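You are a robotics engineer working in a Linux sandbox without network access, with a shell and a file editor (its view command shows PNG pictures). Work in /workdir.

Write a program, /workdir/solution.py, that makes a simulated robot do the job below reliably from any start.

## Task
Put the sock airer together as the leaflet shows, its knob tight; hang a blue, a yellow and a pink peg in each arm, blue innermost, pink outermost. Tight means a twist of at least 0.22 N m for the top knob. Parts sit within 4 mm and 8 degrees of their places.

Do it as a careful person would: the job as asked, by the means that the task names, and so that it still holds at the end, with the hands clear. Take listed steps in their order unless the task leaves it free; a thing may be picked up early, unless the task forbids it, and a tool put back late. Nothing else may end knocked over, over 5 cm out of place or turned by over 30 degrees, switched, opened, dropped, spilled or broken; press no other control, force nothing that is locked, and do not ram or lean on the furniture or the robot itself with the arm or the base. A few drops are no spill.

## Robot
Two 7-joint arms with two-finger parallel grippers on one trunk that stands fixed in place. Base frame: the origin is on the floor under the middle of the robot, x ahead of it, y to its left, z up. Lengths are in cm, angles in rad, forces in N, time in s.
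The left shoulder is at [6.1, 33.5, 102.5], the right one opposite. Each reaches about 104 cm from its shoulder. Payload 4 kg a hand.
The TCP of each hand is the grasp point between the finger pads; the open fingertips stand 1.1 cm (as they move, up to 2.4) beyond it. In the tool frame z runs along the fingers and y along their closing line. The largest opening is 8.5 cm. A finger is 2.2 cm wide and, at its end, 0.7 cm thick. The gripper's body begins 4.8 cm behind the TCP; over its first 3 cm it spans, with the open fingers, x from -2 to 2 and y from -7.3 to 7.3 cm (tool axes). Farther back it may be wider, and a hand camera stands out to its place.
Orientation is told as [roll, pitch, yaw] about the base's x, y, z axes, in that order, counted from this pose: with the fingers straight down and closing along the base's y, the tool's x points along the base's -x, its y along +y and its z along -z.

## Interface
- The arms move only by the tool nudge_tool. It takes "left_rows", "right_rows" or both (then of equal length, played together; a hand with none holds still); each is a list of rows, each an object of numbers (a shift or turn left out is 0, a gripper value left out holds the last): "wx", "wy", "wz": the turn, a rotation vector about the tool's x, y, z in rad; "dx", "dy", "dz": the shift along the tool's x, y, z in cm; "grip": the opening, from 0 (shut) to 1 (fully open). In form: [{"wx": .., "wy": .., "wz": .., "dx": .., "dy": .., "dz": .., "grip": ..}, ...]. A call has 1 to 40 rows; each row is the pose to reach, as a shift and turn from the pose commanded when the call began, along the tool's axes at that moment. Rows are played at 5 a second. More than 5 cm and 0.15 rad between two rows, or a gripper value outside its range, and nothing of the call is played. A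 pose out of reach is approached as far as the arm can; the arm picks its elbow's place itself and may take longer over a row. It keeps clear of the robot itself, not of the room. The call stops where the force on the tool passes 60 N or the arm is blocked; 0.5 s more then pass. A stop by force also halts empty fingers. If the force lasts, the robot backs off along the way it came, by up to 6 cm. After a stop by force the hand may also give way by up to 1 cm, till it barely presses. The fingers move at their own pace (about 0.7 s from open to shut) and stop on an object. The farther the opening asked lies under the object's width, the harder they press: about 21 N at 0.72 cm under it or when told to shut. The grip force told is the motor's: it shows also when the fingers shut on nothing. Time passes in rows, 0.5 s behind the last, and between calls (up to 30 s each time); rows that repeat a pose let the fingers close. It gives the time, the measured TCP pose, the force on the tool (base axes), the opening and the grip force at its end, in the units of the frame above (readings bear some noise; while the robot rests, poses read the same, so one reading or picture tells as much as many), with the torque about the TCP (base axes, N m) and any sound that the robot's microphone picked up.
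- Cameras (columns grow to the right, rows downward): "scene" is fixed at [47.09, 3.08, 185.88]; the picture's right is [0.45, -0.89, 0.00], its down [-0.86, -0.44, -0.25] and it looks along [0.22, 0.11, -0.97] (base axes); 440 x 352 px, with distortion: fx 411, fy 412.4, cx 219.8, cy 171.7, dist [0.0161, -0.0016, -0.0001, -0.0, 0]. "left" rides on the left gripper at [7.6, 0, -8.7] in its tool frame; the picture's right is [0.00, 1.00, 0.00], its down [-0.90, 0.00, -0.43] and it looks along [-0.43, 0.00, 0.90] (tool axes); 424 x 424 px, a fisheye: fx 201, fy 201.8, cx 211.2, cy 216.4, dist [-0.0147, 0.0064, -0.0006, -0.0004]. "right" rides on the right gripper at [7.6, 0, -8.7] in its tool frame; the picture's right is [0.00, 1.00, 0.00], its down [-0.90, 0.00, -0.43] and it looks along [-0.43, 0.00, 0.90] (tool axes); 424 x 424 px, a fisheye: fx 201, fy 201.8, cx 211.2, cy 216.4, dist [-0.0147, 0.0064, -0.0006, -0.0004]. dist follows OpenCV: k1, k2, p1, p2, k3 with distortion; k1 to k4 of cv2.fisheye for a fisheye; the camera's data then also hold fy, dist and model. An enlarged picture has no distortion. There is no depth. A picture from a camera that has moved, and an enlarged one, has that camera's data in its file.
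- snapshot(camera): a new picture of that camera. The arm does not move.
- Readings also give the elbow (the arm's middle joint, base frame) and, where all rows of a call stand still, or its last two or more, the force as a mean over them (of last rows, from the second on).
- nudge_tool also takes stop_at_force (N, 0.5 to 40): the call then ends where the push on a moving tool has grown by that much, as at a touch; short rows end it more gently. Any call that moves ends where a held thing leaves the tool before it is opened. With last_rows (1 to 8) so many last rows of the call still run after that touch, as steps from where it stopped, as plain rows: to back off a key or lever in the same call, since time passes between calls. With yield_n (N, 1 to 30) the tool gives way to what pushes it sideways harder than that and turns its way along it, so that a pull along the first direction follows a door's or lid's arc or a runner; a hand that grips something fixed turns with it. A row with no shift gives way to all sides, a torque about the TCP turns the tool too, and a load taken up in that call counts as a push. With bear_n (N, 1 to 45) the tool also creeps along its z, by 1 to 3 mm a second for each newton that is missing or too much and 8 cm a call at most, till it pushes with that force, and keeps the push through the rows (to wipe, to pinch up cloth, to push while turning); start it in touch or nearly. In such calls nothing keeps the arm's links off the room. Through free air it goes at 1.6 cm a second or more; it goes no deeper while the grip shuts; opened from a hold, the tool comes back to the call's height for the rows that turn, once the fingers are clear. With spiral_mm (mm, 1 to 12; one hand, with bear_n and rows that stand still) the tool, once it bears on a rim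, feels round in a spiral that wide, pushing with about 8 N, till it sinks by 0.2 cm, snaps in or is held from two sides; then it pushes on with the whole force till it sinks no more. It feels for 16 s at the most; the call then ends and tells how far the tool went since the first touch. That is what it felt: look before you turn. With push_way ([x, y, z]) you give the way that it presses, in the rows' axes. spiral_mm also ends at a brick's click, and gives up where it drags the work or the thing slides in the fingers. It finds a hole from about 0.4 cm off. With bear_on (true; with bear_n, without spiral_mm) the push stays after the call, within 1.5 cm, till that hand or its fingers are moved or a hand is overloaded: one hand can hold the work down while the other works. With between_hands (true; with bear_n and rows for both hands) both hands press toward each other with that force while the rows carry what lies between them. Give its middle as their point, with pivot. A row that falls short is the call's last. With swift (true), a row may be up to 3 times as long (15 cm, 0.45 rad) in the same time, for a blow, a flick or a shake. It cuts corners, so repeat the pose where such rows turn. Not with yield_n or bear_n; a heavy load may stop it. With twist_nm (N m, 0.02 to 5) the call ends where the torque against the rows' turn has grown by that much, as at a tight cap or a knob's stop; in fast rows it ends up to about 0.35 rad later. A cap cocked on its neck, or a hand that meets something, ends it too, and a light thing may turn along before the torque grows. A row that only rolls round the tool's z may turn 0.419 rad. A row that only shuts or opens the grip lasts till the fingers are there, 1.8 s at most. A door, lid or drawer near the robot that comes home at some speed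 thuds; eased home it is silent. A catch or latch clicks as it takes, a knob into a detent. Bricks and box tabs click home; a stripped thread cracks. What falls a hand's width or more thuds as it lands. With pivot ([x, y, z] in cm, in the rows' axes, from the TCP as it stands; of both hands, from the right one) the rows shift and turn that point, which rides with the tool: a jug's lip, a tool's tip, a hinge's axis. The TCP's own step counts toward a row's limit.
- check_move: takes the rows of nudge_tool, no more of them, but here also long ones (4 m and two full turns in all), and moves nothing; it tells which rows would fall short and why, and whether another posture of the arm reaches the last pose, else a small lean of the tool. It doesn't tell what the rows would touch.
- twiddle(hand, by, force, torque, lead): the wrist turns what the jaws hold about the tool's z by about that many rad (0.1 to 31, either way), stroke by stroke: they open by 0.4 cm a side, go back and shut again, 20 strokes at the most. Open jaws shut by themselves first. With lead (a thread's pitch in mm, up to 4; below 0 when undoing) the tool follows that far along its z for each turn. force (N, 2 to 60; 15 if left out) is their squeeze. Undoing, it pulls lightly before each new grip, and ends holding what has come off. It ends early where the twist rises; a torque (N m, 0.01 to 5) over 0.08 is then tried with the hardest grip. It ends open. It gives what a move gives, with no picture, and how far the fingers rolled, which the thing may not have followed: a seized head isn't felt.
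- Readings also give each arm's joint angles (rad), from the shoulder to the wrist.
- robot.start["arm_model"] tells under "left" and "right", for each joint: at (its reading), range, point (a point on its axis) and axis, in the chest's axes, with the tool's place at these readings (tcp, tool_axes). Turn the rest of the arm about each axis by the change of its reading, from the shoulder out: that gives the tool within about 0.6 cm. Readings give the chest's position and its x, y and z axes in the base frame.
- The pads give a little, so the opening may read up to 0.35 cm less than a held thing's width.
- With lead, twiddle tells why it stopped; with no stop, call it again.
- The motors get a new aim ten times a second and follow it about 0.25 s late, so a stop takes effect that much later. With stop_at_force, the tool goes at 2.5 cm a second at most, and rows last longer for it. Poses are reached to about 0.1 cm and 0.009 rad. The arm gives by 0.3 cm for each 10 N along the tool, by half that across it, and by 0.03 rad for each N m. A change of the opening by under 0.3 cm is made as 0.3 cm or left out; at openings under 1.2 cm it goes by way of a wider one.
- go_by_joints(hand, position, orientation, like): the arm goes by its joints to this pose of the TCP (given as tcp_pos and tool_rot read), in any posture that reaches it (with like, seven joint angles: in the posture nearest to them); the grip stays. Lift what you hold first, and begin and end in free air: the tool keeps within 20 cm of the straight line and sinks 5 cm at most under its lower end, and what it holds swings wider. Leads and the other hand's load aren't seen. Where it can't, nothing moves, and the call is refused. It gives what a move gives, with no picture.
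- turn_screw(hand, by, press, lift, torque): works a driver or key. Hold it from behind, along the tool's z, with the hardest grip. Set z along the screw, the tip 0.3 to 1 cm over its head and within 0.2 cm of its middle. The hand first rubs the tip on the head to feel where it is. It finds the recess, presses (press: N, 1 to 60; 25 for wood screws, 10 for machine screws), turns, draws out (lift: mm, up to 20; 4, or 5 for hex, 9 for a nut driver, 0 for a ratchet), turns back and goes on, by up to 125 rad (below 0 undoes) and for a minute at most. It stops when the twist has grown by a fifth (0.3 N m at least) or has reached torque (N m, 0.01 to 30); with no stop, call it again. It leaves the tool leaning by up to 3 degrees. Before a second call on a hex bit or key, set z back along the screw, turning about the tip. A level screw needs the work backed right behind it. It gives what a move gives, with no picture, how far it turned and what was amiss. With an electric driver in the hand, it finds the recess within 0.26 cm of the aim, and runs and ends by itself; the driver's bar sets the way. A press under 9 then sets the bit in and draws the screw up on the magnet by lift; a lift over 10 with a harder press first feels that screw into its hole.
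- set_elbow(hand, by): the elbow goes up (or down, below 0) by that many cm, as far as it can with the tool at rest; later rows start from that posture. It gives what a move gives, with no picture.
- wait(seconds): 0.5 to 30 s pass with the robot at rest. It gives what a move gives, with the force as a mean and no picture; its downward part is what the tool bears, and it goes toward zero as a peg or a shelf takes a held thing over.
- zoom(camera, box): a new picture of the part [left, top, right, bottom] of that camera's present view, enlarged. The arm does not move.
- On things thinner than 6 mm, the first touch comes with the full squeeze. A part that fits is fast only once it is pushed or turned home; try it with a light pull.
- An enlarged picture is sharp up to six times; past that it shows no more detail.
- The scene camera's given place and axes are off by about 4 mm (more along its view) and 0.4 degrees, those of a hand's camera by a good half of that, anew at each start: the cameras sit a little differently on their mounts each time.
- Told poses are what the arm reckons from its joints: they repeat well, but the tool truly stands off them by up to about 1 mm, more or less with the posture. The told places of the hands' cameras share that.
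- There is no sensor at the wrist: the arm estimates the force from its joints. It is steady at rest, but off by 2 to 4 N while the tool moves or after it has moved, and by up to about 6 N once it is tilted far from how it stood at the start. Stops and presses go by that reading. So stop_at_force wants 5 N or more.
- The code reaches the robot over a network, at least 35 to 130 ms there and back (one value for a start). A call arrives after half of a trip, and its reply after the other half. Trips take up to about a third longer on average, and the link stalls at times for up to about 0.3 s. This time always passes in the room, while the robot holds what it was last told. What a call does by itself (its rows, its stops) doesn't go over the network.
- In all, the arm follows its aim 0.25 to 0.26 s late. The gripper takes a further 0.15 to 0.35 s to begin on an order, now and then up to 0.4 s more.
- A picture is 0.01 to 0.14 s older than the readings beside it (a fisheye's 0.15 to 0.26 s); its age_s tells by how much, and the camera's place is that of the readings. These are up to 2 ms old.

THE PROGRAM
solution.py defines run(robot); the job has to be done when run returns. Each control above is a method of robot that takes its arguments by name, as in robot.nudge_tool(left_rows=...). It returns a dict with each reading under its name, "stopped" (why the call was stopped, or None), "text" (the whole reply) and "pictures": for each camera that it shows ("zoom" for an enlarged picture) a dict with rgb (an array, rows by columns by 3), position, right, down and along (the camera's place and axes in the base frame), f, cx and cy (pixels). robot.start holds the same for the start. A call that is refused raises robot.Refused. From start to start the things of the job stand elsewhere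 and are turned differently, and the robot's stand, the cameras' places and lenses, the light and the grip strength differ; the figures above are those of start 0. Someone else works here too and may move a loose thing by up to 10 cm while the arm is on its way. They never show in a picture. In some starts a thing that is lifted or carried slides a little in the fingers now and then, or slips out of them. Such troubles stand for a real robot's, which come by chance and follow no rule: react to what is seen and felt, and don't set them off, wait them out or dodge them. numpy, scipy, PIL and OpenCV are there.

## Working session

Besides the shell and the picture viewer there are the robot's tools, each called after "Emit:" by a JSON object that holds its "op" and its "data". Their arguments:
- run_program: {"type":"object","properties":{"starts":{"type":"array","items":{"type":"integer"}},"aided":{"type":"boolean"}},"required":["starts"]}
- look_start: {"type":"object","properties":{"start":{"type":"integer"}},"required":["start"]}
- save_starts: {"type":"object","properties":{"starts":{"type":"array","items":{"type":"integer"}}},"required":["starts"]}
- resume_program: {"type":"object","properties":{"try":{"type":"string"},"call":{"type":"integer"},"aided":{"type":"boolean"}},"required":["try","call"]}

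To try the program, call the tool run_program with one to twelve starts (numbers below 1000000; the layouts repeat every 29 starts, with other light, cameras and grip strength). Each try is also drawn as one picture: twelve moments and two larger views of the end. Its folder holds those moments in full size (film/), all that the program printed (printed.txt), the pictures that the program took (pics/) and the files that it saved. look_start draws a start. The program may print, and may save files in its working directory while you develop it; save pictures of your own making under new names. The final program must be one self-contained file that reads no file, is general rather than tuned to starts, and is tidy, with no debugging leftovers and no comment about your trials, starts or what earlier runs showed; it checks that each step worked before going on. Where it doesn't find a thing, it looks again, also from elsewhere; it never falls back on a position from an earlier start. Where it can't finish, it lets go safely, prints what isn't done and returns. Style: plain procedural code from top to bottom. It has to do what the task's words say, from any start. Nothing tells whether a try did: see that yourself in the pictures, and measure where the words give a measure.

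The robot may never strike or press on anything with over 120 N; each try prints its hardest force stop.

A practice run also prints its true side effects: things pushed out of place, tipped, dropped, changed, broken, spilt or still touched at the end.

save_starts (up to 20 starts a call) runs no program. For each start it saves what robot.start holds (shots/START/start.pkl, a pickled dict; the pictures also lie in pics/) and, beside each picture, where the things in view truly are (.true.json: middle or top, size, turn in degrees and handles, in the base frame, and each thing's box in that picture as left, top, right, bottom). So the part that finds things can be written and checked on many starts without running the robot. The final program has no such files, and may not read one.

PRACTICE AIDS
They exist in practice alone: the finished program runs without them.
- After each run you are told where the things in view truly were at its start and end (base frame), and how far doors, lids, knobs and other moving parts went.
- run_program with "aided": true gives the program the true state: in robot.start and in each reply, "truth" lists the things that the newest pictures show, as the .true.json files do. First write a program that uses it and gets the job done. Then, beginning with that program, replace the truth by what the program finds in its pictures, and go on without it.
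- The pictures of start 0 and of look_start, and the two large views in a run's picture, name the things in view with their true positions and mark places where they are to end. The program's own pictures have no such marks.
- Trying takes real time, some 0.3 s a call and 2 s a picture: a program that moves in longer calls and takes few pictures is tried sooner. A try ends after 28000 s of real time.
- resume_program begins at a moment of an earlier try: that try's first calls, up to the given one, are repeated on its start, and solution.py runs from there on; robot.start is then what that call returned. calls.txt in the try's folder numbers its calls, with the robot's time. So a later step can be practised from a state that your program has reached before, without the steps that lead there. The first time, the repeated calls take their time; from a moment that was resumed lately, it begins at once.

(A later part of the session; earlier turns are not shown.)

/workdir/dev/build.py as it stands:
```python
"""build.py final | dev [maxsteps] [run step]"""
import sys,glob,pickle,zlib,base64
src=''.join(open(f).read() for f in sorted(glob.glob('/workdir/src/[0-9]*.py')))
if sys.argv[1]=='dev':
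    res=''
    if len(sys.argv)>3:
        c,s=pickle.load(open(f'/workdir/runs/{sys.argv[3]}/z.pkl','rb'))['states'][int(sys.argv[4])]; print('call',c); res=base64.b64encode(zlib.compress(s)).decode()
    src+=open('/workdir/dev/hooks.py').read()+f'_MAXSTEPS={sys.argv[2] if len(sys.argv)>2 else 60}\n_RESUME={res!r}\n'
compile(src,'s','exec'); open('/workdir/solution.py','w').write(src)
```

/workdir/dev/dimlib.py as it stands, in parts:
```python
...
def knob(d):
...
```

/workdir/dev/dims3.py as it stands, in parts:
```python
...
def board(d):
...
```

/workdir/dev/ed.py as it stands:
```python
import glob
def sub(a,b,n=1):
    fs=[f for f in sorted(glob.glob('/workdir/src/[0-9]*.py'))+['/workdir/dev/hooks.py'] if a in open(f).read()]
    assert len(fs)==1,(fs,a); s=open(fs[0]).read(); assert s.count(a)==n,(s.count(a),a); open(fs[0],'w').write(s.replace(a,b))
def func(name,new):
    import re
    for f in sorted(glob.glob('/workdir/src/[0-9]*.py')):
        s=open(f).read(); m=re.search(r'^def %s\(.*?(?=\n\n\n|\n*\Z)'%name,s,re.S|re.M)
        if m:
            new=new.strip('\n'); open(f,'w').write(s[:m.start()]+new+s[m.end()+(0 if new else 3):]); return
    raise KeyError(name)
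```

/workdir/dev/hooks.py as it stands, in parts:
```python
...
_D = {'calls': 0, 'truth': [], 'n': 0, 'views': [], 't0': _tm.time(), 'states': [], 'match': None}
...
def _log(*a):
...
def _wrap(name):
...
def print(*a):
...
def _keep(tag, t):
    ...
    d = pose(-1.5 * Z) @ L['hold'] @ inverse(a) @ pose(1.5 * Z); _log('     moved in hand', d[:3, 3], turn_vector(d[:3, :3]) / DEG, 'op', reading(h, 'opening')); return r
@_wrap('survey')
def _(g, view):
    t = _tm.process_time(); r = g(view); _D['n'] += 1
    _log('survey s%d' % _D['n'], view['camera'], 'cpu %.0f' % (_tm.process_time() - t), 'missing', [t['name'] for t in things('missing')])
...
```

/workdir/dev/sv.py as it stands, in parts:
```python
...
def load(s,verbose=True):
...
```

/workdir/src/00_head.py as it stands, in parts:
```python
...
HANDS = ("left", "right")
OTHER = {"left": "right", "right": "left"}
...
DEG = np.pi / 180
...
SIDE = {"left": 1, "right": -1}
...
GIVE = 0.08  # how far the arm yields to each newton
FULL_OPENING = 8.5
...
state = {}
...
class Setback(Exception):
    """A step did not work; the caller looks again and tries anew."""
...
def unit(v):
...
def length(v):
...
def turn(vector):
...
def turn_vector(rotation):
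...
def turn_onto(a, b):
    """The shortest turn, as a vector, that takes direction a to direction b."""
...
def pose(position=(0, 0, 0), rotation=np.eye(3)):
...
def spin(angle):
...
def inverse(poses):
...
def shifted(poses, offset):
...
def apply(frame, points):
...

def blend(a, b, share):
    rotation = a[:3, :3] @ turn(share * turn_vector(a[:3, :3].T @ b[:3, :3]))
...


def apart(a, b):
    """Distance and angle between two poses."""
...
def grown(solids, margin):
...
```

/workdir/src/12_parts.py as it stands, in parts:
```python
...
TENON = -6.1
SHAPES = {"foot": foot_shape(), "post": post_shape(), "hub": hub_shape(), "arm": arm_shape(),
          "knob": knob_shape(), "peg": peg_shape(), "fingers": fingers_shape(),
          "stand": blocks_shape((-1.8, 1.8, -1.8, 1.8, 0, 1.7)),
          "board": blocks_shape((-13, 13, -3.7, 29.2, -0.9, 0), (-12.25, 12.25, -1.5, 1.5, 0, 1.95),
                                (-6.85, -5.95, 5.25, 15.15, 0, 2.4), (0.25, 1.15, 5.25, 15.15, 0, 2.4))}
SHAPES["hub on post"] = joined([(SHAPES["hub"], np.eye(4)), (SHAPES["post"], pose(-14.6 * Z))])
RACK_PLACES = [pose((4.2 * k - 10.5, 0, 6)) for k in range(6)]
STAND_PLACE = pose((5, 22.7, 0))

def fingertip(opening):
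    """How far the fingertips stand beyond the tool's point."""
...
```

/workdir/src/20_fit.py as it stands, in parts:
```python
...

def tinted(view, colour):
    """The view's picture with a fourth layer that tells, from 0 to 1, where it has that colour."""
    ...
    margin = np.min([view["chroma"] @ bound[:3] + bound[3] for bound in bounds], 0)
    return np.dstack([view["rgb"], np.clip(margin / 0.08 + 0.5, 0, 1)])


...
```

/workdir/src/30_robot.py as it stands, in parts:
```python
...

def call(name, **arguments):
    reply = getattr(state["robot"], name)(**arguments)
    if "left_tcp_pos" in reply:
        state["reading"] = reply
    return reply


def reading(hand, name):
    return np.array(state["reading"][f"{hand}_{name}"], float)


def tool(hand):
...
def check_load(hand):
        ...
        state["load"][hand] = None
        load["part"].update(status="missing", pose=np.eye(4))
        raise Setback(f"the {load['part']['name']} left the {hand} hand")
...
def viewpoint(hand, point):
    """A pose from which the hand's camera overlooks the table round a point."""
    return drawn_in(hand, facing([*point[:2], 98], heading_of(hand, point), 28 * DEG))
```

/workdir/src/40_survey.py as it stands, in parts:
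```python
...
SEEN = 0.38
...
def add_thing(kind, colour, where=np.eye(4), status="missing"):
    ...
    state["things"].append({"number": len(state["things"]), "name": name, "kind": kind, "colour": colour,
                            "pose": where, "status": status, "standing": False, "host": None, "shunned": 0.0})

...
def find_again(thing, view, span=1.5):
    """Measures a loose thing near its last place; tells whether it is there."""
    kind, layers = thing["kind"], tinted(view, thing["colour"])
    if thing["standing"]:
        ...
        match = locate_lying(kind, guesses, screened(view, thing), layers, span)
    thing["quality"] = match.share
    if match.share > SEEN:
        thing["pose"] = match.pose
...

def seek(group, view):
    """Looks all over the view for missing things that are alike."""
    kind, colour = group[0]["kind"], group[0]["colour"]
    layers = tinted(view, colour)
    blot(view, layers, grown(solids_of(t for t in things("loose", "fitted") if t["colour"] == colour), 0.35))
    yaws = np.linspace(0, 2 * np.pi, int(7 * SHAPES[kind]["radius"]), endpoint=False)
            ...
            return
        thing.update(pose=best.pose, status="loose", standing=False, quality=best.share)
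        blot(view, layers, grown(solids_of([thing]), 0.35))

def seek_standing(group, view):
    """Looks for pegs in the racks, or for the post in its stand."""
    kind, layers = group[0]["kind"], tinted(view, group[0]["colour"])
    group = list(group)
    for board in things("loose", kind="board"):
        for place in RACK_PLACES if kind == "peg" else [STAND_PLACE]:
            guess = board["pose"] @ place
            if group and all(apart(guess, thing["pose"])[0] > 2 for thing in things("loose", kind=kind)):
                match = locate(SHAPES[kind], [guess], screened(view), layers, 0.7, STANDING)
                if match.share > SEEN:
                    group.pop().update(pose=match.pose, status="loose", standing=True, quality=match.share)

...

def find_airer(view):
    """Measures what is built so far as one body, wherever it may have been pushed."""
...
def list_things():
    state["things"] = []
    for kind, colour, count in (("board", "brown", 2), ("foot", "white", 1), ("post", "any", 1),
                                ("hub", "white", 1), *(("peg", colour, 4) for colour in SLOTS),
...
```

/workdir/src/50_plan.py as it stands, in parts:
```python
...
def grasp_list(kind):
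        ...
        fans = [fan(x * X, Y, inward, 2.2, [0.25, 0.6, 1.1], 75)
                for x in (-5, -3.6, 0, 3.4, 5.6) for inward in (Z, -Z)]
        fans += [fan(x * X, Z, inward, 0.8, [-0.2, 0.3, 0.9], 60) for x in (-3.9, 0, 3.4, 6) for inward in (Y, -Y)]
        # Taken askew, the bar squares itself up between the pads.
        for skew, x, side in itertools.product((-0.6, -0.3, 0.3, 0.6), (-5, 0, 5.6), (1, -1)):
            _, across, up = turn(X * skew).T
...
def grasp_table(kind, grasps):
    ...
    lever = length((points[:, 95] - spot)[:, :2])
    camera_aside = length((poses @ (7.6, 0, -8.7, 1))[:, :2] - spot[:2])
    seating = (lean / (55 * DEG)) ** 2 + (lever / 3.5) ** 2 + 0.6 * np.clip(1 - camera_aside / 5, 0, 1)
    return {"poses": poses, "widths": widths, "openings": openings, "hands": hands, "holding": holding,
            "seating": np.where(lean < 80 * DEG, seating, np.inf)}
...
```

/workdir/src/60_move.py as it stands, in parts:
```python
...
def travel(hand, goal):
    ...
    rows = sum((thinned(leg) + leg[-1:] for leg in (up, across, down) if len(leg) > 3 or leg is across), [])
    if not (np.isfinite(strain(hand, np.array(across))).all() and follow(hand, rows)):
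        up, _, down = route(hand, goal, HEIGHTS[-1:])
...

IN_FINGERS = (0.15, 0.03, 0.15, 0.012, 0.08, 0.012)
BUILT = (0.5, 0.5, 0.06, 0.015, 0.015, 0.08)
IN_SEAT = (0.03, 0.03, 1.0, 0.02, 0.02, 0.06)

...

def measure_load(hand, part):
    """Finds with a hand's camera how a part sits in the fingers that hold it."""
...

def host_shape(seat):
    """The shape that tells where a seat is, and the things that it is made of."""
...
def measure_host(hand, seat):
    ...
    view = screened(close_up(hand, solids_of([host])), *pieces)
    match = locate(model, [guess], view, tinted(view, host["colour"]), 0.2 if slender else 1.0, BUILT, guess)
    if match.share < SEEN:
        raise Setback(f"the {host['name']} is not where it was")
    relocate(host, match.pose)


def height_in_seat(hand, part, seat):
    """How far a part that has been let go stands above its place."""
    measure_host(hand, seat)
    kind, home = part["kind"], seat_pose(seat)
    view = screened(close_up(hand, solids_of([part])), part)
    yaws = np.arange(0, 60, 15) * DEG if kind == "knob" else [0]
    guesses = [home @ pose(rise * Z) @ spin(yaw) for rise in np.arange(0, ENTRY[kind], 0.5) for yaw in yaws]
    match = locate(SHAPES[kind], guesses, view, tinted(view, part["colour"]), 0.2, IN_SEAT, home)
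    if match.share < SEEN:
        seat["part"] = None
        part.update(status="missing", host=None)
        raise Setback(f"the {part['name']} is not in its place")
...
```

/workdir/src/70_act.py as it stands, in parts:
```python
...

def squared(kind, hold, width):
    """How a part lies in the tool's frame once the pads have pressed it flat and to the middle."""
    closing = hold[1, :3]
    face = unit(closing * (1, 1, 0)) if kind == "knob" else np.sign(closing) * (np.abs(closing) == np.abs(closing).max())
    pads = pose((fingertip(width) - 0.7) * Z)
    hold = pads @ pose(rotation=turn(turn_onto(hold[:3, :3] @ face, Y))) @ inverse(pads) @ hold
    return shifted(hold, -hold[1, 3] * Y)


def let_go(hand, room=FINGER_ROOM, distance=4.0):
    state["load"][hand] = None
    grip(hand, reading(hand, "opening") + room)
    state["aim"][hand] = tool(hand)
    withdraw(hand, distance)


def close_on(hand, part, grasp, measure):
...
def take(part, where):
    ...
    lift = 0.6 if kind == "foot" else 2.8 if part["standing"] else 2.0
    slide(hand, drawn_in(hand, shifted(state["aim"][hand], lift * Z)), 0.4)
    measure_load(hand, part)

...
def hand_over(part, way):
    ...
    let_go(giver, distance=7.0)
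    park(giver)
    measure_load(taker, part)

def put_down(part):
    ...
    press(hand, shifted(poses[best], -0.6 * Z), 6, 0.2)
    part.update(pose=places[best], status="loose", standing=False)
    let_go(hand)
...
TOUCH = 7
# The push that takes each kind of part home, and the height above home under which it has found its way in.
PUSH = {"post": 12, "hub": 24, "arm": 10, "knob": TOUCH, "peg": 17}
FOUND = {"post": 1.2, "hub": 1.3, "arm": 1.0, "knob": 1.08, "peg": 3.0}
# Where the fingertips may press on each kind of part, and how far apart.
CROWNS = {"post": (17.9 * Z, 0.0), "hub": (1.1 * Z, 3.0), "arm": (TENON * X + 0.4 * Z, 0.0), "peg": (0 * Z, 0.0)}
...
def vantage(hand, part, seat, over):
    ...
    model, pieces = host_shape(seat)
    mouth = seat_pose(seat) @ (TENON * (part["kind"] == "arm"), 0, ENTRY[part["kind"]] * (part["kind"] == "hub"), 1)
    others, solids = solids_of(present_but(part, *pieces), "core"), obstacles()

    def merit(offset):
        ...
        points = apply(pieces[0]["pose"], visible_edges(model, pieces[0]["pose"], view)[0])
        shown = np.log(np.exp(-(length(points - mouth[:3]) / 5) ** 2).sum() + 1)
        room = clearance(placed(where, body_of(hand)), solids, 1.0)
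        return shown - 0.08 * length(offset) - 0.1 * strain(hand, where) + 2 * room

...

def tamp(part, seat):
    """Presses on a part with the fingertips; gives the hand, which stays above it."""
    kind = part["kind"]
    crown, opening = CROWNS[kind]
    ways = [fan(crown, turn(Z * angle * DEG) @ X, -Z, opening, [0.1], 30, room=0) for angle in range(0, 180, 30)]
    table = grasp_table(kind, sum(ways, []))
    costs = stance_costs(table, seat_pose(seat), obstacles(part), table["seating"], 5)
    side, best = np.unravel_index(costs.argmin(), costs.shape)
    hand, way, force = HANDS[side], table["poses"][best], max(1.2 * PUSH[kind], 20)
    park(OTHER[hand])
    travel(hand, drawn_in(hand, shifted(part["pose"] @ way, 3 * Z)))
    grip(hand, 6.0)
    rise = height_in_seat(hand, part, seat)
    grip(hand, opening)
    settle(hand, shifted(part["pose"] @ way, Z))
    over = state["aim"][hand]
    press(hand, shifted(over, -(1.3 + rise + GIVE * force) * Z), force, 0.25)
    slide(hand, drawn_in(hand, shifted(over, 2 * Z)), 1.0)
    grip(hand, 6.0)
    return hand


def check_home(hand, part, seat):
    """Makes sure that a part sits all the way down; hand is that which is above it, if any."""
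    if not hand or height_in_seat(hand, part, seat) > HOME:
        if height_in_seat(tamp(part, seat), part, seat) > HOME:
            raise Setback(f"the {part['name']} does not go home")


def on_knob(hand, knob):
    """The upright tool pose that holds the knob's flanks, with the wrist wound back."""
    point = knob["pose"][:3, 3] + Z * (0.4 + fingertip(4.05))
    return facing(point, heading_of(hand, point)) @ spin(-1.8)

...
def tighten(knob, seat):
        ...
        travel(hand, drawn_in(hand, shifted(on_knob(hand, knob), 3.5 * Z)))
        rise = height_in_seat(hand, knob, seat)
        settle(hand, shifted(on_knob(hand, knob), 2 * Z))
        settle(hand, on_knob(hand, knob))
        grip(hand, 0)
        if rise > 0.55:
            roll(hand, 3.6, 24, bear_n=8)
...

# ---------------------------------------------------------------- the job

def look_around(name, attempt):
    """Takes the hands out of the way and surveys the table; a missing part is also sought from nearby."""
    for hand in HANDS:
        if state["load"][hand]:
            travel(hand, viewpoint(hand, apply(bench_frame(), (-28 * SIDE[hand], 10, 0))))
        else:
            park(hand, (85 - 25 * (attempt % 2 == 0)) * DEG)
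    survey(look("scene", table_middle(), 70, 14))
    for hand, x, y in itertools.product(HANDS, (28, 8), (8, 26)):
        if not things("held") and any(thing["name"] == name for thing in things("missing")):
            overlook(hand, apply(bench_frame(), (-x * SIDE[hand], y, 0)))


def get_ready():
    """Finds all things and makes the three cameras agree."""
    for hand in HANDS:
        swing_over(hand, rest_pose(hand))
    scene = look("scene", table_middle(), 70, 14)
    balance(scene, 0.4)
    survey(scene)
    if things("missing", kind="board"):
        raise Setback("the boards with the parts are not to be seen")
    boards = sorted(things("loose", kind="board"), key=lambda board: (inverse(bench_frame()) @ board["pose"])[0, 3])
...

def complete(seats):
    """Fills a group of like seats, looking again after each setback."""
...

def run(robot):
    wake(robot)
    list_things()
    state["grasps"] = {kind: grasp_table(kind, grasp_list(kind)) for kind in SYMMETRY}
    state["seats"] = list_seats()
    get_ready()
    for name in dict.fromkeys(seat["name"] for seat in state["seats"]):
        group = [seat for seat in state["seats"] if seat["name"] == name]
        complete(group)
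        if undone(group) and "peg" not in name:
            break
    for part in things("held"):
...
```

```bash
cd /workdir && python - <<'E'
import sys; sys.path.insert(0,'dev')
from ed import *
# colours
sub('''def tinted(view, colour):''','''def tinted(view, colour, leeway=0.0):''')
sub('''np.clip(margin / 0.08 + 0.5, 0, 1)''','''np.clip((margin + leeway) / 0.08 + 0.5, 0, 1)''')
sub('''("post", "any", 1)''','''("post", "white", 1)''')
sub('''"pose": where, "status": status, "standing": False, "host": None, "shunned": 0.0})''',
'''"pose": where, "status": status, "standing": kind in ("peg", "post"),
                            "host": None, "shunned": 0.0, "misses": 0})


def layers_for(thing, view):
    """The view tinted for a thing; the post, and whatever is held, take on the colours round them."""
    return tinted(view, "any" if thing["kind"] == "post" or thing["status"] == "held" else thing["colour"])''')
sub('''kind, layers = thing["kind"], tinted(view, thing["colour"])''','''kind, layers = thing["kind"], layers_for(thing, view)''')
sub('''    thing["quality"] = match.share
''','')
sub('''def seek(group, view):''','''def seek(group, view, leeway):''')
sub('''    layers = tinted(view, colour)
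''','''    layers = tinted(view, colour, leeway)
''')
sub(''', standing=False, quality=best.share)''',''', standing=False)''')
func('seek_standing','''
def seek_standing(group, view):
    """Looks for pegs in the racks, or for the post in its stand."""
    kind, layers = group[0]["kind"], layers_for(group[0], view)
    places = [board["pose"] @ place for board in things("loose", kind="board") for place in HOLDERS[kind]]
    matches = [locate(SHAPES[kind], [place], screened(view), layers, 0.7, STANDING) for place in places
               if all(apart(place, thing["pose"])[0] > 2 for thing in things("loose", kind=kind))]
    for thing, match in zip(group, sorted(matches, key=lambda match: -match.share)):
        if match.share > SEEN:
            thing.update(pose=match.pose, status="loose")
''')
sub('''RACK_PLACES = [pose((4.2 * k - 10.5, 0, 6)) for k in range(6)]
STAND_PLACE = pose((5, 22.7, 0))''','''HOLDERS = {"peg": [pose((4.2 * k - 10.5, 0, 6)) for k in range(6)], "post": [pose((5, 22.7, 0))]}''')
func('survey','''
def missing(name):
    return [thing for thing in things("missing") if thing["name"] == name]


def survey(view, leeway=0.0):
    """Measures anew the things that the view shows well, and seeks the missing ones in it."""
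    if things("fitted") and in_sight(things("fitted")[0], view) > 0.3:
        find_airer(view)
    for thing in things("loose"):
        shown = in_sight(thing, view)
        if shown > 0.4 and not find_again(thing, view) and shown > 0.6:
            thing["status"] = "missing"
    for name in dict.fromkeys(thing["name"] for thing in things("missing")):
        untouched = [thing for thing in missing(name) if thing["standing"]]
        if untouched:
            seek_standing(untouched, view)
        if missing(name):
            seek(missing(name), view, leeway)
''')
sub('''def find_airer(view):''','''def lose(thing):
    """Notes that a thing is gone, with all that was fitted on it."""
    for guest in things("fitted"):
        if guest["host"] is thing:
            lose(guest)
    for seat in state["seats"]:
        if seat["part"] is thing:
            seat.update(part=None, done=False)
    thing.update(status="missing", host=None, pose=np.eye(4), standing=False, shunned=0.0, misses=0)


def find_airer(view):''')
sub('''        load["part"].update(status="missing", pose=np.eye(4))''','''        lose(load["part"])''')
# planner
sub('''for x in (-5, -3.6, 0, 3.4, 5.6) for inward in (Z, -Z)]''','''for x in (-5.2, -4.4, -3.4, 0, 3.4, 5.6) for inward in (Z, -Z)]''')
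sub('''        # Taken askew, the bar squares itself up between the pads.
''','')
sub('''    camera_aside = length((poses @ (7.6, 0, -8.7, 1))[:, :2] - spot[:2])
    seating = (lean / (55 * DEG)) ** 2 + (lever / 3.5) ** 2 + 0.6 * np.clip(1 - camera_aside / 5, 0, 1)
''','''    camera = (poses @ (7.6, 0, -8.7, 1))[:, :2] - spot[:2]
    # The camera should see the end that goes in; an arm's tenon shows from its own side only.
    blindness = np.clip(1 + camera[:, 0] / 6, 0, 1) * 2 if kind == "arm" else np.clip(1 - length(camera) / 7.5, 0, 1)
    seating = (lean / (55 * DEG)) ** 2 + (lever / 2.5) ** 2 + 1.2 * blindness
''')
# moving
sub('''    if not (np.isfinite(strain(hand, np.array(across))).all() and follow(hand, rows)):''',
'''    within_reach = np.isfinite(strain(hand, np.array(across)))
    if not (within_reach[within_reach[:15].argmax():].all() and follow(hand, rows)):''')
sub('''IN_FINGERS = (0.15, 0.03, 0.15, 0.012, 0.08, 0.012)''','''IN_FINGERS = (0.2, 0.04, 0.2, 0.005, 0.1, 0.005)
SLIPPED = (0.8, 0.04, 0.8, 0.01, 0.1, 0.01)
OFFERED = (0.4, 0.3, 0.4, 0.05, 0.1, 0.05)
ROLLED = (0.1, 0.1, 0.1, 0.1, 0.003, 0.003)''')
sub('''IN_SEAT = (0.03, 0.03, 1.0, 0.02, 0.02, 0.06)''','''IN_SEAT = (0.06, 0.06, 0.5, 0.02, 0.02, 0.08)''')
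func('overlook','''
def overlook(hand, point, leeway=0.0):
    """Surveys the table round a point with a hand's camera."""
    park(OTHER[hand])
    travel(hand, viewpoint(hand, point - 9 * turn(Z * heading_of(hand, point)) @ X))
    grip(hand, FULL_OPENING)
    survey(look(hand, point, 25, 16), leeway)
''')
func('measure_load','''
def note_hold(part, match):
    if match.share > SEEN:
        holder = holder_of(part)
        part["pose"], state["load"][holder]["hold"] = match.pose, inverse(tool(holder)) @ match.pose


def measure_load(hand, part):
    """Finds with a hand's camera how a part sits in the fingers that hold it."""
    holder, model = holder_of(part), SHAPES[part["kind"]]
    pads = tool(holder) @ pose((fingertip(state["load"][holder]["width"]) - 0.7) * Z)
    view = screened(close_up(hand, solids_of([part])), part)
    slack = IN_FINGERS if hand == holder else OFFERED
    match = locate(model, [part["pose"]], view, layers_for(part, view), 0.7, slack, pads)
    if match.share < 0.6:
        view = screened(close_up(hand, grown(solids_of([part]), 2)), part)
        guesses = [turned_about(pads, Y * swing, part["pose"]) for swing in np.linspace(-1.5, 1.5, 31)]
        slipped = locate(model, guesses, view, tinted(view, part["colour"], 0.06), 2.0, SLIPPED, pads)
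        old, new = (rated(model, one.pose, view, layers_for(part, view)) for one in (match, slipped))
        if new.share > max(old.share, match.share) + 0.12 and new.evidence > old.evidence + 1:
            match = new
    note_hold(part, match)


def measure_tenon(hand, arm):
    """The pads leave an arm rolled as it lay; its tenon, where the camera sees it, tells by how much."""
    root = arm["pose"] @ pose(TENON * X)
    if apply(inverse(root), camera_pose(hand)[:3, 3])[0] < -2.5:
        view = screened(look(hand, apply(root, -0.5 * Z), 2.6), arm)
        guesses = [turned_about(root, X * roll, arm["pose"]) for roll in sorted(np.linspace(-0.6, 0.6, 25), key=abs)]
        note_hold(arm, locate(SHAPES["arm"], guesses, view, tinted(view, "mint", 0.06), 0.2, ROLLED, root))
''')
sub('''def blend(a, b, share):''','''def turned_about(frame, vector, where):
    """A pose, turned about a frame's origin by a vector in that frame's axes."""
    return frame @ pose(rotation=turn(vector)) @ inverse(frame) @ where


def blend(a, b, share):''')
sub('''view, tinted(view, host["colour"]), 0.2 if slender else 1.0, BUILT, guess)
    if match.share < SEEN:
''','''view, layers_for(host, view), 0.2 if slender else 1.0, BUILT, guess)
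    host["misses"] = host["misses"] + 1 if match.share < SEEN else 0
    if host["misses"]:
        if host["misses"] > 2:
            lose(host)
''')
func('height_in_seat','''
def height_in_seat(hand, part, seat):
    """How far a part that has been let go stands above its place; infinite where it isn't seen there."""
    measure_host(hand, seat)
    kind, home = part["kind"], seat_pose(seat)
    view = screened(close_up(hand, solids_of([part])), part)
    yaws = np.arange(0, 60, 15) * DEG if kind == "knob" else [0]
    guesses = [home @ pose(rise * Z) @ spin(yaw) for rise in np.arange(0, ENTRY[kind], 0.5) for yaw in yaws]
    match = locate(SHAPES[kind], guesses, view, layers_for(part, view), 0.2, IN_SEAT, home)
    return max(apply(inverse(home), match.pose[:3, 3])[2], 0) if match.share > SEEN else np.inf
''')
func('squared','''
def squared(kind, hold, width):
    """How a part lies in the tool's frame once the pads have pressed it flat and to the middle."""
    closing = hold[1, :3]
    face = np.sign(closing) * (np.abs(closing) == np.abs(closing).max())
    if kind == "knob" or (kind == "arm" and width > 2):
        face = unit(closing * ((1, 1, 0) if kind == "knob" else (0, 1, 1)))
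    hold = turned_about(pose((fingertip(width) - 0.7) * Z), turn_onto(hold[:3, :3] @ face, Y), hold)
    return shifted(hold, -hold[1, 3] * Y)


def inspect(hand, part):
    measure_load(hand, part)
    if part["kind"] == "arm":
        measure_tenon(hand, part)
''')
sub('''lift * Z)), 0.4)
    measure_load(hand, part)''','''lift * Z)), 0.4)
    inspect(hand, part)''')
sub('''    park(giver)
    measure_load(taker, part)''','''    park(giver)
    inspect(taker, part)''')
sub('''shown - 0.08 * length(offset)''','''shown - 0.15 * length(offset)''')
sub('''    mouth = seat_pose(seat) @ (TENON * (part["kind"] == "arm"), 0, ENTRY[part["kind"]] * (part["kind"] == "hub"), 1)
''','''    mouth = apply(seat_pose(seat), MOUTH[part["kind"]])
''')
sub("mouth[:3]) / 5)","mouth) / 5)")
sub('''# The push that takes each kind of part home, and the height above home under which it has found its way in.
PUSH = {"post": 12, "hub": 24, "arm": 10, "knob": TOUCH, "peg": 17}
FOUND = {"post": 1.2, "hub": 1.3, "arm": 1.0, "knob": 1.08, "peg": 3.0}
''','''# For each kind of part: the push that takes it home, the height above home under which it stays in
# by itself, and the point of it that ends where it first met its host.
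PUSH = {"post": 12, "hub": 24, "arm": 12, "peg": 17}
SECURE = {"post": 1.2, "hub": 1.3, "arm": 0.45, "knob": 1.08, "peg": 3.0}
MOUTH = {"post": 3 * Z, "hub": 0.5 * Z, "arm": TENON * X - 0.4 * Z, "knob": 1.4 * Z, "peg": -1.4 * Z}
''')
func('push_in','''
def height_held(part, seat):
    """How far a held part is above its place."""
    mouth = MOUTH[part["kind"]]
    return apply(part["pose"], mouth)[2] - apply(seat_pose(seat), mouth)[2]


def push(part, seat, force):
    hand, depth = holder_of(part), max(height_held(part, seat), 0) + 0.5 + GIVE * force
    press(hand, shifted(state["aim"][hand], -depth * Z), force, max(depth / 38, 0.2))


def work_in(part, seat):
    """Pushes a part home that has found its way in; where it sticks, rocks it and keeps each lean that helps."""
    hand, kind = holder_of(part), part["kind"]
    mouth = seat_pose(seat) @ pose(MOUTH[kind])
    leans = [0 * X] + [angle * axis for angle in (0.035, 0.07) for axis in (Y, X, -X, -Y)]
    for count, lean in enumerate(leans):
        before = height_held(part, seat)
        if count:
            follow(hand, [turned_about(mouth, lean, state["aim"][hand])] * 2)
        push(part, seat, PUSH[kind] + 0.7 * count)
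        measure_load(hand, part)
        if height_held(part, seat) < HOME:
            return
        if count and height_held(part, seat) > before - 0.2:
            follow(hand, [turned_about(mouth, -lean, state["aim"][hand])] * 2)


def push_in(part, seat, position):
    """Brings a held part over its seat and pushes it in; where it lands on the rim, it tries a little aside."""
    hand, kind = holder_of(part), part["kind"]

    def tool_at(height):
        return shifted(like_poses(kind, seat_pose(seat))[position], height * Z) @ inverse(state["load"][hand]["hold"])

    entered = False
    for attempt in range(9):
        if attempt % 3 == 0 and not entered:
            travel(hand, vantage(hand, part, seat, tool_at(ENTRY[kind] + 1.3)))
            measure_host(hand, seat)
        measure_load(hand, part)
        aside = 0.11 * np.sqrt(attempt) * turn(2.4 * attempt * Z) @ X
        settle(hand, shifted(tool_at(ENTRY[kind] + 0.5), aside))
        over = state["aim"][hand]
        push(part, seat, TOUCH)
        entered = height_held(part, seat) < ENTRY[kind] - 0.35
        if entered and kind != "knob":
            work_in(part, seat)
        if height_held(part, seat) < SECURE[kind]:
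            return
        slide(hand, over, 0.4)
    raise Setback(f"the {part['name']} did not go in")
''')
func('tamp','''
def tamp(part, seat):
    """Presses on a part with the fingertips, and tells by touch how far it stands above its place."""
    kind = part["kind"]
    crown, opening = CROWNS[kind]
    ways = [fan(crown, turn(Z * angle * DEG) @ X, -Z, opening, [0.0], 30, room=0) for angle in range(0, 180, 30)]
    table = grasp_table(kind, sum(ways, []))
    costs = stance_costs(table, seat_pose(seat), obstacles(part), table["seating"], 5)
    side, best = np.unravel_index(costs.argmin(), costs.shape)
    hand, way, force = HANDS[side], table["poses"][best], max(1.2 * PUSH[kind], 20)
    park(OTHER[hand])
    travel(hand, drawn_in(hand, shifted(seat_pose(seat) @ way, (SECURE[kind] + 2.5) * Z)))
    grip(hand, 6.0)
    measure_host(hand, seat)
    grip(hand, opening)
    home = seat_pose(seat) @ way
    settle(hand, shifted(home, (SECURE[kind] + 1) * Z))
    over = state["aim"][hand]
    press(hand, shifted(home, -(0.3 + GIVE * force) * Z), force, 0.2)
    rise = tool(hand)[2, 3] - home[2, 3]
    slide(hand, over, 1.0)
    return rise
''')
func('check_home','''
def check_home(hand, part, seat):
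    """Makes sure that a part sits all the way down; hand is that which has just let it go, if any."""
    if hand and height_held(part, seat) < HOME and height_in_seat(hand, part, seat) < 0.9:
        return
    rise = tamp(part, seat)
    if rise < -0.7:
        lose(part)
    if not -0.7 <= rise <= HOME:
        raise Setback(f"the {part['name']} is not in its place")
''')
sub('''        rise = height_in_seat(hand, knob, seat)
''','''        rise = height_in_seat(hand, knob, seat)
        if np.isinf(rise):
            not_found(knob)
        knob["pose"] = seat_pose(seat) @ pose(rise * Z)
''')
sub('''    host["misses"] = host["misses"] + 1 if match.share < SEEN else 0
    if host["misses"]:
        if host["misses"] > 2:
            lose(host)
        raise Setback(f"the {host['name']} is not where it was")
''','''    if match.share < SEEN:
        not_found(host)
    host["misses"] = 0
''')
sub('''def host_shape(seat):''','''def not_found(part):
    """A fitted part that isn't seen is a setback, and the third time in a row it counts as gone."""
    part["misses"] += 1
    if part["misses"] > 2:
        lose(part)
    raise Setback(f"the {part['name']} is not where it was put")


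def host_shape(seat):''')
func('look_around','''
def look_around(name, attempt):
    """Takes the hands out of the way and surveys the table; a missing part is also sought from nearby."""
    leeway = LEEWAYS[(attempt - 1) % len(LEEWAYS)]
    for hand in HANDS:
        if state["load"][hand]:
            travel(hand, viewpoint(hand, apply(bench_frame(), (-28 * SIDE[hand], 10, 0))))
        else:
            park(hand, (85 - 25 * (attempt % 2 == 0)) * DEG)
    survey(look("scene", table_middle(), 70, 14), leeway)
    for hand, x, y in itertools.product(HANDS, (28, 8), (8, 26)):
        if missing(name) and not things("held"):
            overlook(hand, apply(bench_frame(), (-x * SIDE[hand], y, 0)), leeway)
''')
sub('''# ---------------------------------------------------------------- the job
''','''# ---------------------------------------------------------------- the job

LEEWAYS = (0.0, 0.06, -0.05)

''')
sub('''    survey(scene)
    if things("missing", kind="board"):
''','''    for leeway in LEEWAYS:
        survey(scene, leeway)
        if not missing("board"):
            break
    else:
''')
func('undone','''
def undone():
    return [seat for seat in state["seats"] if not seat["done"]]
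''')
func('complete','''
def build():
    """Fills the seats in their order, looking again after each setback."""
    in_a_row, in_all = 0, 0
    while undone() and in_a_row < 8 and in_all < 40:
        name = undone()[0]["name"]
        try:
            for part in things("held"):
                if part["name"] != name or in_a_row % 3 == 0:
                    put_down(part)
            if in_a_row:
                look_around(name, in_a_row)
            do_step([seat for seat in undone() if seat["name"] == name])
            in_a_row = 0
        except Setback as trouble:
            print(f"Trying again: {trouble}.")
            in_a_row, in_all = in_a_row + 1, in_all + 1


def clear_away():
    """Lays down what is still held, and takes the hands away from the airer."""
    for part in things("held"):
        put_down(part)
    for hand in HANDS:
        park(hand)


def succeeds(stage):
    for _ in range(3):
        try:
            stage()
            return True
        except Setback as trouble:
            print(f"Trying again: {trouble}.")
    return False
''')
func('run','''
def run(robot):
    wake(robot)
    state["grasps"] = {kind: grasp_table(kind, grasp_list(kind)) for kind in SYMMETRY}
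    state["seats"] = list_seats()
    if succeeds(get_ready):
        build()
        succeeds(clear_away)
    left_over = [seat["name"] for seat in undone()]
    print("Not done: " + ", ".join(left_over) if left_over else "The sock airer is complete.")
''')
sub('''    """Finds all things and makes the three cameras agree."""
''','''    """Finds all things and makes the three cameras agree."""
    list_things()
''')
func('call','''
def call(name, **arguments):
    try:
        reply = getattr(state["robot"], name)(**arguments)
    except state["robot"].Refused as refusal:
        raise Setback(f"the robot refused: {refusal}") from refusal
    if "left_tcp_pos" in reply:
        state["reading"] = reply
    return reply
''')
sub('''@_wrap('survey')
def _(g, view):
    t = _tm.process_time(); r = g(view);''','''@_wrap('measure_tenon')
def _(g, h, p):
    a = p['pose']; _D['match'] = None; g(h, p)
    if _D['match']: _keep('tenon', p); _log('     rolled by %.1f' % (turn_vector((inverse(a) @ p['pose'])[:3, :3])[0] / DEG))
@_wrap('tamp')
def _(g, *a):
    r = g(*a); _log('  TAMP %.2f' % r); return r
@_wrap('survey')
def _(g, view, *a):
    t = _tm.process_time(); r = g(view, *a);''')
E
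cat dev/pl.py; grep -n "middle_of\|quality" src/*.py dev/sv.py dev/pl.py
```

```text
from lib import *
t=time.time(); state['grasps']={k:grasp_table(k,grasp_list(k)) for k in SYMMETRY}; print({k:len(v['poses']) for k,v in state['grasps'].items()},time.time()-t)
for s in sys.argv[1:]:
    state['things']=pickle.load(open(f'/tmp/things{s}.pkl','rb'))
    for t in state['things']: t.update(host=None,shunned=0.)
    seats=list_seats(); foot=things('loose',kind='foot')[0]; t0=time.time(); W=building_site(foot)
    print(s,'site',W[:2,3],(inverse(bench_frame())@W)[:2,3],int(np.arctan2(W[1,0],W[0,0])/DEG)%90,end=': ')
    while True:
        op=[x for x in seats if x['part'] is None]
        if not op: break
        op=[x for x in op if x['name']==op[0]['name']]
        if op[0]['name']=='foot': p,se,w=foot,op[0],W
        else:
            p,se=next_pair([t for t in things('loose') if t['name']==op[0]['name']],op); w=seat_pose(se)
        T=state['grasps'][p['kind']]; b=best_way(p,w,T,picking_costs(p))
        print('%s:%s%s%.1f/%d'%(p['name'][:2],b['hand'][0].upper(),'*' if b['meeting'] is not None else '',b['cost'],np.arccos(-(p['pose']@T['poses'][b['grasp']])[2,2].clip(-1,1))/DEG+.5),end=' ')
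        p.update(pose=w,status='fitted'); se['part']=p
    print('%.0fs'%(time.time()-t0))
src/40_survey.py:32:def middle_of(thing):
dev/sv.py:13:        s='%s %.2f'%(t['name'][:4],t['quality'])
dev/sv.py:21:        if t['kind']=='peg': o.append((t['quality'],e))
dev/sv.py:28:    t=time.time(); survey(v); print(s,'scene %.0fs'%(time.time()-t),[t['name'] for t in things('missing')],'min q %.2f'%min(t['quality'] for t in things('loose')))
```

```bash
cd /workdir && python - <<'E'
import sys; sys.path.insert(0,'dev')
from ed import *
func('middle_of','')
E
sed -i "s/print('%s:%s%s%.1f\/%d'%(p\['name'\]\[:2\]/print('%s:%s%s%.1f\/%d'%(p['name'][:2]+('(%.0f)'%apply(T['poses'][b.get('taken',b['grasp'])],(7.6,0,-8.7))[0] if p['kind']=='arm' else '')/" dev/pl.py
ls /tmp/things*.pkl | wc -l; python dev/build.py dev 9; cd dev; export OMP_NUM_THREADS=1 OPENBLAS_NUM_THREADS=1; (timeout 550 python pl.py 0 1 2 3 4 5 6 7 8 > /tmp/a &  timeout 550 python pl.py 9 10 11 13 15 17 19 23 27 >/tmp/b; wait); cut -c1-330 /tmp/a /tmp/b
```

```text
12
{'foot': 28, 'post': 452, 'hub': 472, 'arm': 2040, 'knob': 264, 'peg': 270} 1.0482337474822998
{'foot': 28, 'post': 452, 'hub': 472, 'arm': 2040, 'knob': 264, 'peg': 270} 1.1620275974273682Traceback (most recent call last):
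  File "/workdir/dev/pl.py", line 4, in <module>
    state['things']=pickle.load(open(f'/tmp/things{s}.pkl','rb'))
                                ~~~~^^^^^^^^^^^^^^^^^^^^^^^^^^^^
FileNotFoundError: [Errno 2] No such file or directory: '/tmp/things0.pkl'
Traceback (most recent call last):
  File "/workdir/dev/pl.py", line 4, in <module>
    state['things']=pickle.load(open(f'/tmp/things{s}.pkl','rb'))
                                ~~~~^^^^^^^^^^^^^^^^^^^^^^^^^^^^
FileNotFoundError: [Errno 2] No such file or directory: '/tmp/things9.pkl'
```

```bash
cd /workdir/dev; ls /tmp/things*.pkl | tr '\n' ' '; export OMP_NUM_THREADS=1 OPENBLAS_NUM_THREADS=1; (timeout 550 python pl.py 3 6 8 11 13 15 > /tmp/a &  timeout 550 python pl.py 16 17 19 23 27 28 >/tmp/b; wait); cut -c1-330 /tmp/a /tmp/b
```

```text
/tmp/things11.pkl /tmp/things13.pkl /tmp/things15.pkl /tmp/things16.pkl /tmp/things17.pkl /tmp/things19.pkl /tmp/things23.pkl /tmp/things27.pkl /tmp/things28.pkl /tmp/things3.pkl /tmp/things6.pkl /tmp/things8.pkl {'foot': 28, 'post': 452, 'hub': 472, 'arm': 2040, 'knob': 264, 'peg': 270} 1.2010228633880615
3 site [ 57.445 -42.363] [-2.074 12.317] 46: fo:R0.0/0 po:R1.3/30 hu:R0.1/1 ar(-13):R1.5/3 ar(-15):R2.7/17 ar(11):R*11.9/15 ar(-15):L*11.9/46 kn:R0.9/0 bl:R0.6/0 bl:R0.7/0 bl:R0.9/15 bl:R1.4/15 ye:R0.7/0 ye:R0.7/0 ye:R0.9/0 ye:R1.4/15 pi:R0.7/0 pi:R0.8/0 pi:R0.9/15 pi:R2.0/15 6s
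6 site [49.233 53.856] [ 4.633 14.954] 79: fo:L0.0/0 po:L0.1/0 hu:L0.8/15 ar(-13):L1.5/1 ar(-13):L2.3/10 ar(-15):L2.7/21 ar(-13):L3.6/1 kn:L1.3/0 bl:L0.6/0 bl:L0.6/0 bl:L0.6/0 bl:L0.8/0 ye:L0.6/0 ye:L0.6/0 ye:L0.7/0 ye:L0.7/0 pi:L0.6/0 pi:L0.6/0 pi:L0.6/0 pi:L0.8/0 4s
8 site [61.535 13.064] [0. 3.] 77: fo:L0.8/15 po:L1.0/15 hu:R1.3/15 ar(-13):L1.5/11 ar(-6):R4.3/34 ar(-15):L*9.2/0 ar(-13):R*12.4/17 kn:R2.6/30 bl:L0.7/0 bl:L1.0/0 bl:R1.7/15 bl:L2.0/15 ye:L0.9/0 ye:L1.3/0 ye:R1.4/0 ye:L1.7/15 pi:L0.7/0 pi:R0.9/0 pi:L0.9/0 pi:L1.9/15 5s
11 site [60.844 12.397] [-0.  3.] 74: fo:L1.4/30 po:L1.4/15 hu:R1.0/8 ar(-15):L3.0/3 ar(-10):R3.1/14 ar(-17):L4.0/19 ar(-1):L4.9/17 kn:R2.0/15 bl:L0.8/0 bl:L0.9/0 bl:L1.4/15 bl:R1.7/15 ye:L0.9/0 ye:R1.1/0 ye:L1.6/15 ye:R1.8/30 pi:L0.7/0 pi:R0.8/0 pi:L0.9/0 pi:L1.7/15 5s
13 site [61.629 17.478] [0. 3.] 76: fo:L1.1/15 po:L1.5/15 hu:R1.8/30 ar(-13):L2.0/14 ar(-10):L3.1/13 ar(-10):R4.2/28 ar(2):R*12.7/19 kn:R2.7/30 bl:L0.7/0 bl:L0.9/0 bl:L1.4/15 bl:R1.9/15 ye:L0.8/0 ye:L0.9/0 ye:L1.6/15 ye:R1.7/15 pi:L0.7/0 pi:L0.9/0 pi:L0.9/0 pi:L1.7/15 5s
15 site [66.516 22.448] [0. 3.] 12: fo:L0.8/15 po:L1.8/30 hu:R3.3/45 ar(1):L4.0/7 ar(-16):R4.8/46 ar(-6):R5.8/38 ar(9):L*12.6/24 kn:R4.3/45 bl:L0.6/0 bl:L1.1/15 bl:L1.6/15 bl:L2.2/30 ye:L0.7/0 ye:L1.0/0 ye:L1.6/15 ye:L2.6/30 pi:L0.7/0 pi:L0.8/0 pi:L1.8/15 pi:L2.5/30 5s
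{'foot': 28, 'post': 452, 'hub': 472, 'arm': 2040, 'knob': 264, 'peg': 270} 1.1673376560211182
16 site [60.775 14.481] [0. 3.] 75: fo:L1.0/30 po:L1.2/15 hu:R1.8/30 ar(-13):L1.5/7 ar(-13):L2.3/6 ar(-10):R3.4/13 ar(-1):R*10.5/15 kn:R2.1/15 bl:L0.7/0 bl:L1.0/0 bl:L1.5/15 bl:R1.7/15 ye:L0.9/0 ye:R1.4/0 ye:L1.6/15 ye:R1.9/30 pi:L0.7/0 pi:R0.8/0 pi:L0.9/0 pi:L1.6/15 5s
17 site [65.068 18.481] [-1.347  5.352] 40: fo:L0.0/0 po:L1.6/30 hu:R1.7/30 ar(-13):L2.1/1 ar(-15):L4.0/16 ar(-10):L4.2/14 ar(-15):R*9.7/40 kn:R2.6/30 bl:L0.8/0 bl:L0.8/0 bl:L1.4/15 bl:L2.1/15 ye:L0.8/0 ye:L0.8/0 ye:L1.5/15 ye:L2.6/30 pi:L0.8/0 pi:L0.8/0 pi:L1.7/15 pi:L2.1/15 5s
19 site [48.452 52.133] [-0. 13.] 75: fo:L0.0/0 po:L0.1/0 hu:L0.6/1 ar(-13):L1.9/2 ar(-10):L2.8/12 ar(-15):L2.7/16 ar(-13):R*12.0/0 kn:L2.1/15 bl:L0.6/0 bl:L0.6/0 bl:L0.6/0 bl:L0.9/0 ye:L0.6/0 ye:L0.7/0 ye:L0.7/0 ye:L0.8/0 pi:L0.6/0 pi:L0.6/0 pi:L0.7/0 pi:L0.8/0 5s
23 site [63.263 12.723] [0.094 5.711] 9: fo:L0.0/0 po:L0.8/15 hu:R1.9/30 ar(-10):R3.2/31 ar(-17):L3.8/31 ar(-15):L*9.0/41 ar(18):L*26.2/15 kn:R2.7/30 bl:L0.8/0 bl:L1.2/0 bl:L1.7/15 bl:R1.7/15 ye:L0.7/0 ye:L0.7/0 ye:L1.5/15 ye:R2.0/30 pi:L0.6/0 pi:L0.8/0 pi:R1.9/30 pi:L2.0/15 6s
27 site [ 54.732 -43.964] [-0. 11.] 45: fo:R0.0/0 po:R1.0/30 hu:R0.1/0 ar(-13):R2.0/1 ar(2):R3.8/3 ar(16):R*13.7/1 ar(-13):R*20.7/42 kn:R0.9/0 bl:R0.6/0 bl:R0.8/0 bl:R0.8/0 bl:R1.4/15 ye:R0.6/0 ye:R0.7/0 ye:R0.7/0 ye:R0.8/0 pi:R0.6/0 pi:R0.8/0 pi:R0.8/0 pi:R1.7/15 6s
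28 site [66.523 14.02 ] [-2.  3.] 3: fo:L0.8/15 po:L1.8/30 hu:R2.1/30 ar(-13):L1.8/5 ar(-16):L7.2/19 ar(-17):R10.5/32 ar(-17):R9.4/20 kn:R2.7/30 bl:L0.9/0 bl:L1.7/30 bl:R2.1/30 bl:L2.5/30 ye:L0.9/0 ye:R1.7/15 ye:L2.1/15 ye:R2.2/30 pi:L0.7/0 pi:L0.9/0 pi:R2.0/30 pi:L3.0/30 4s
```

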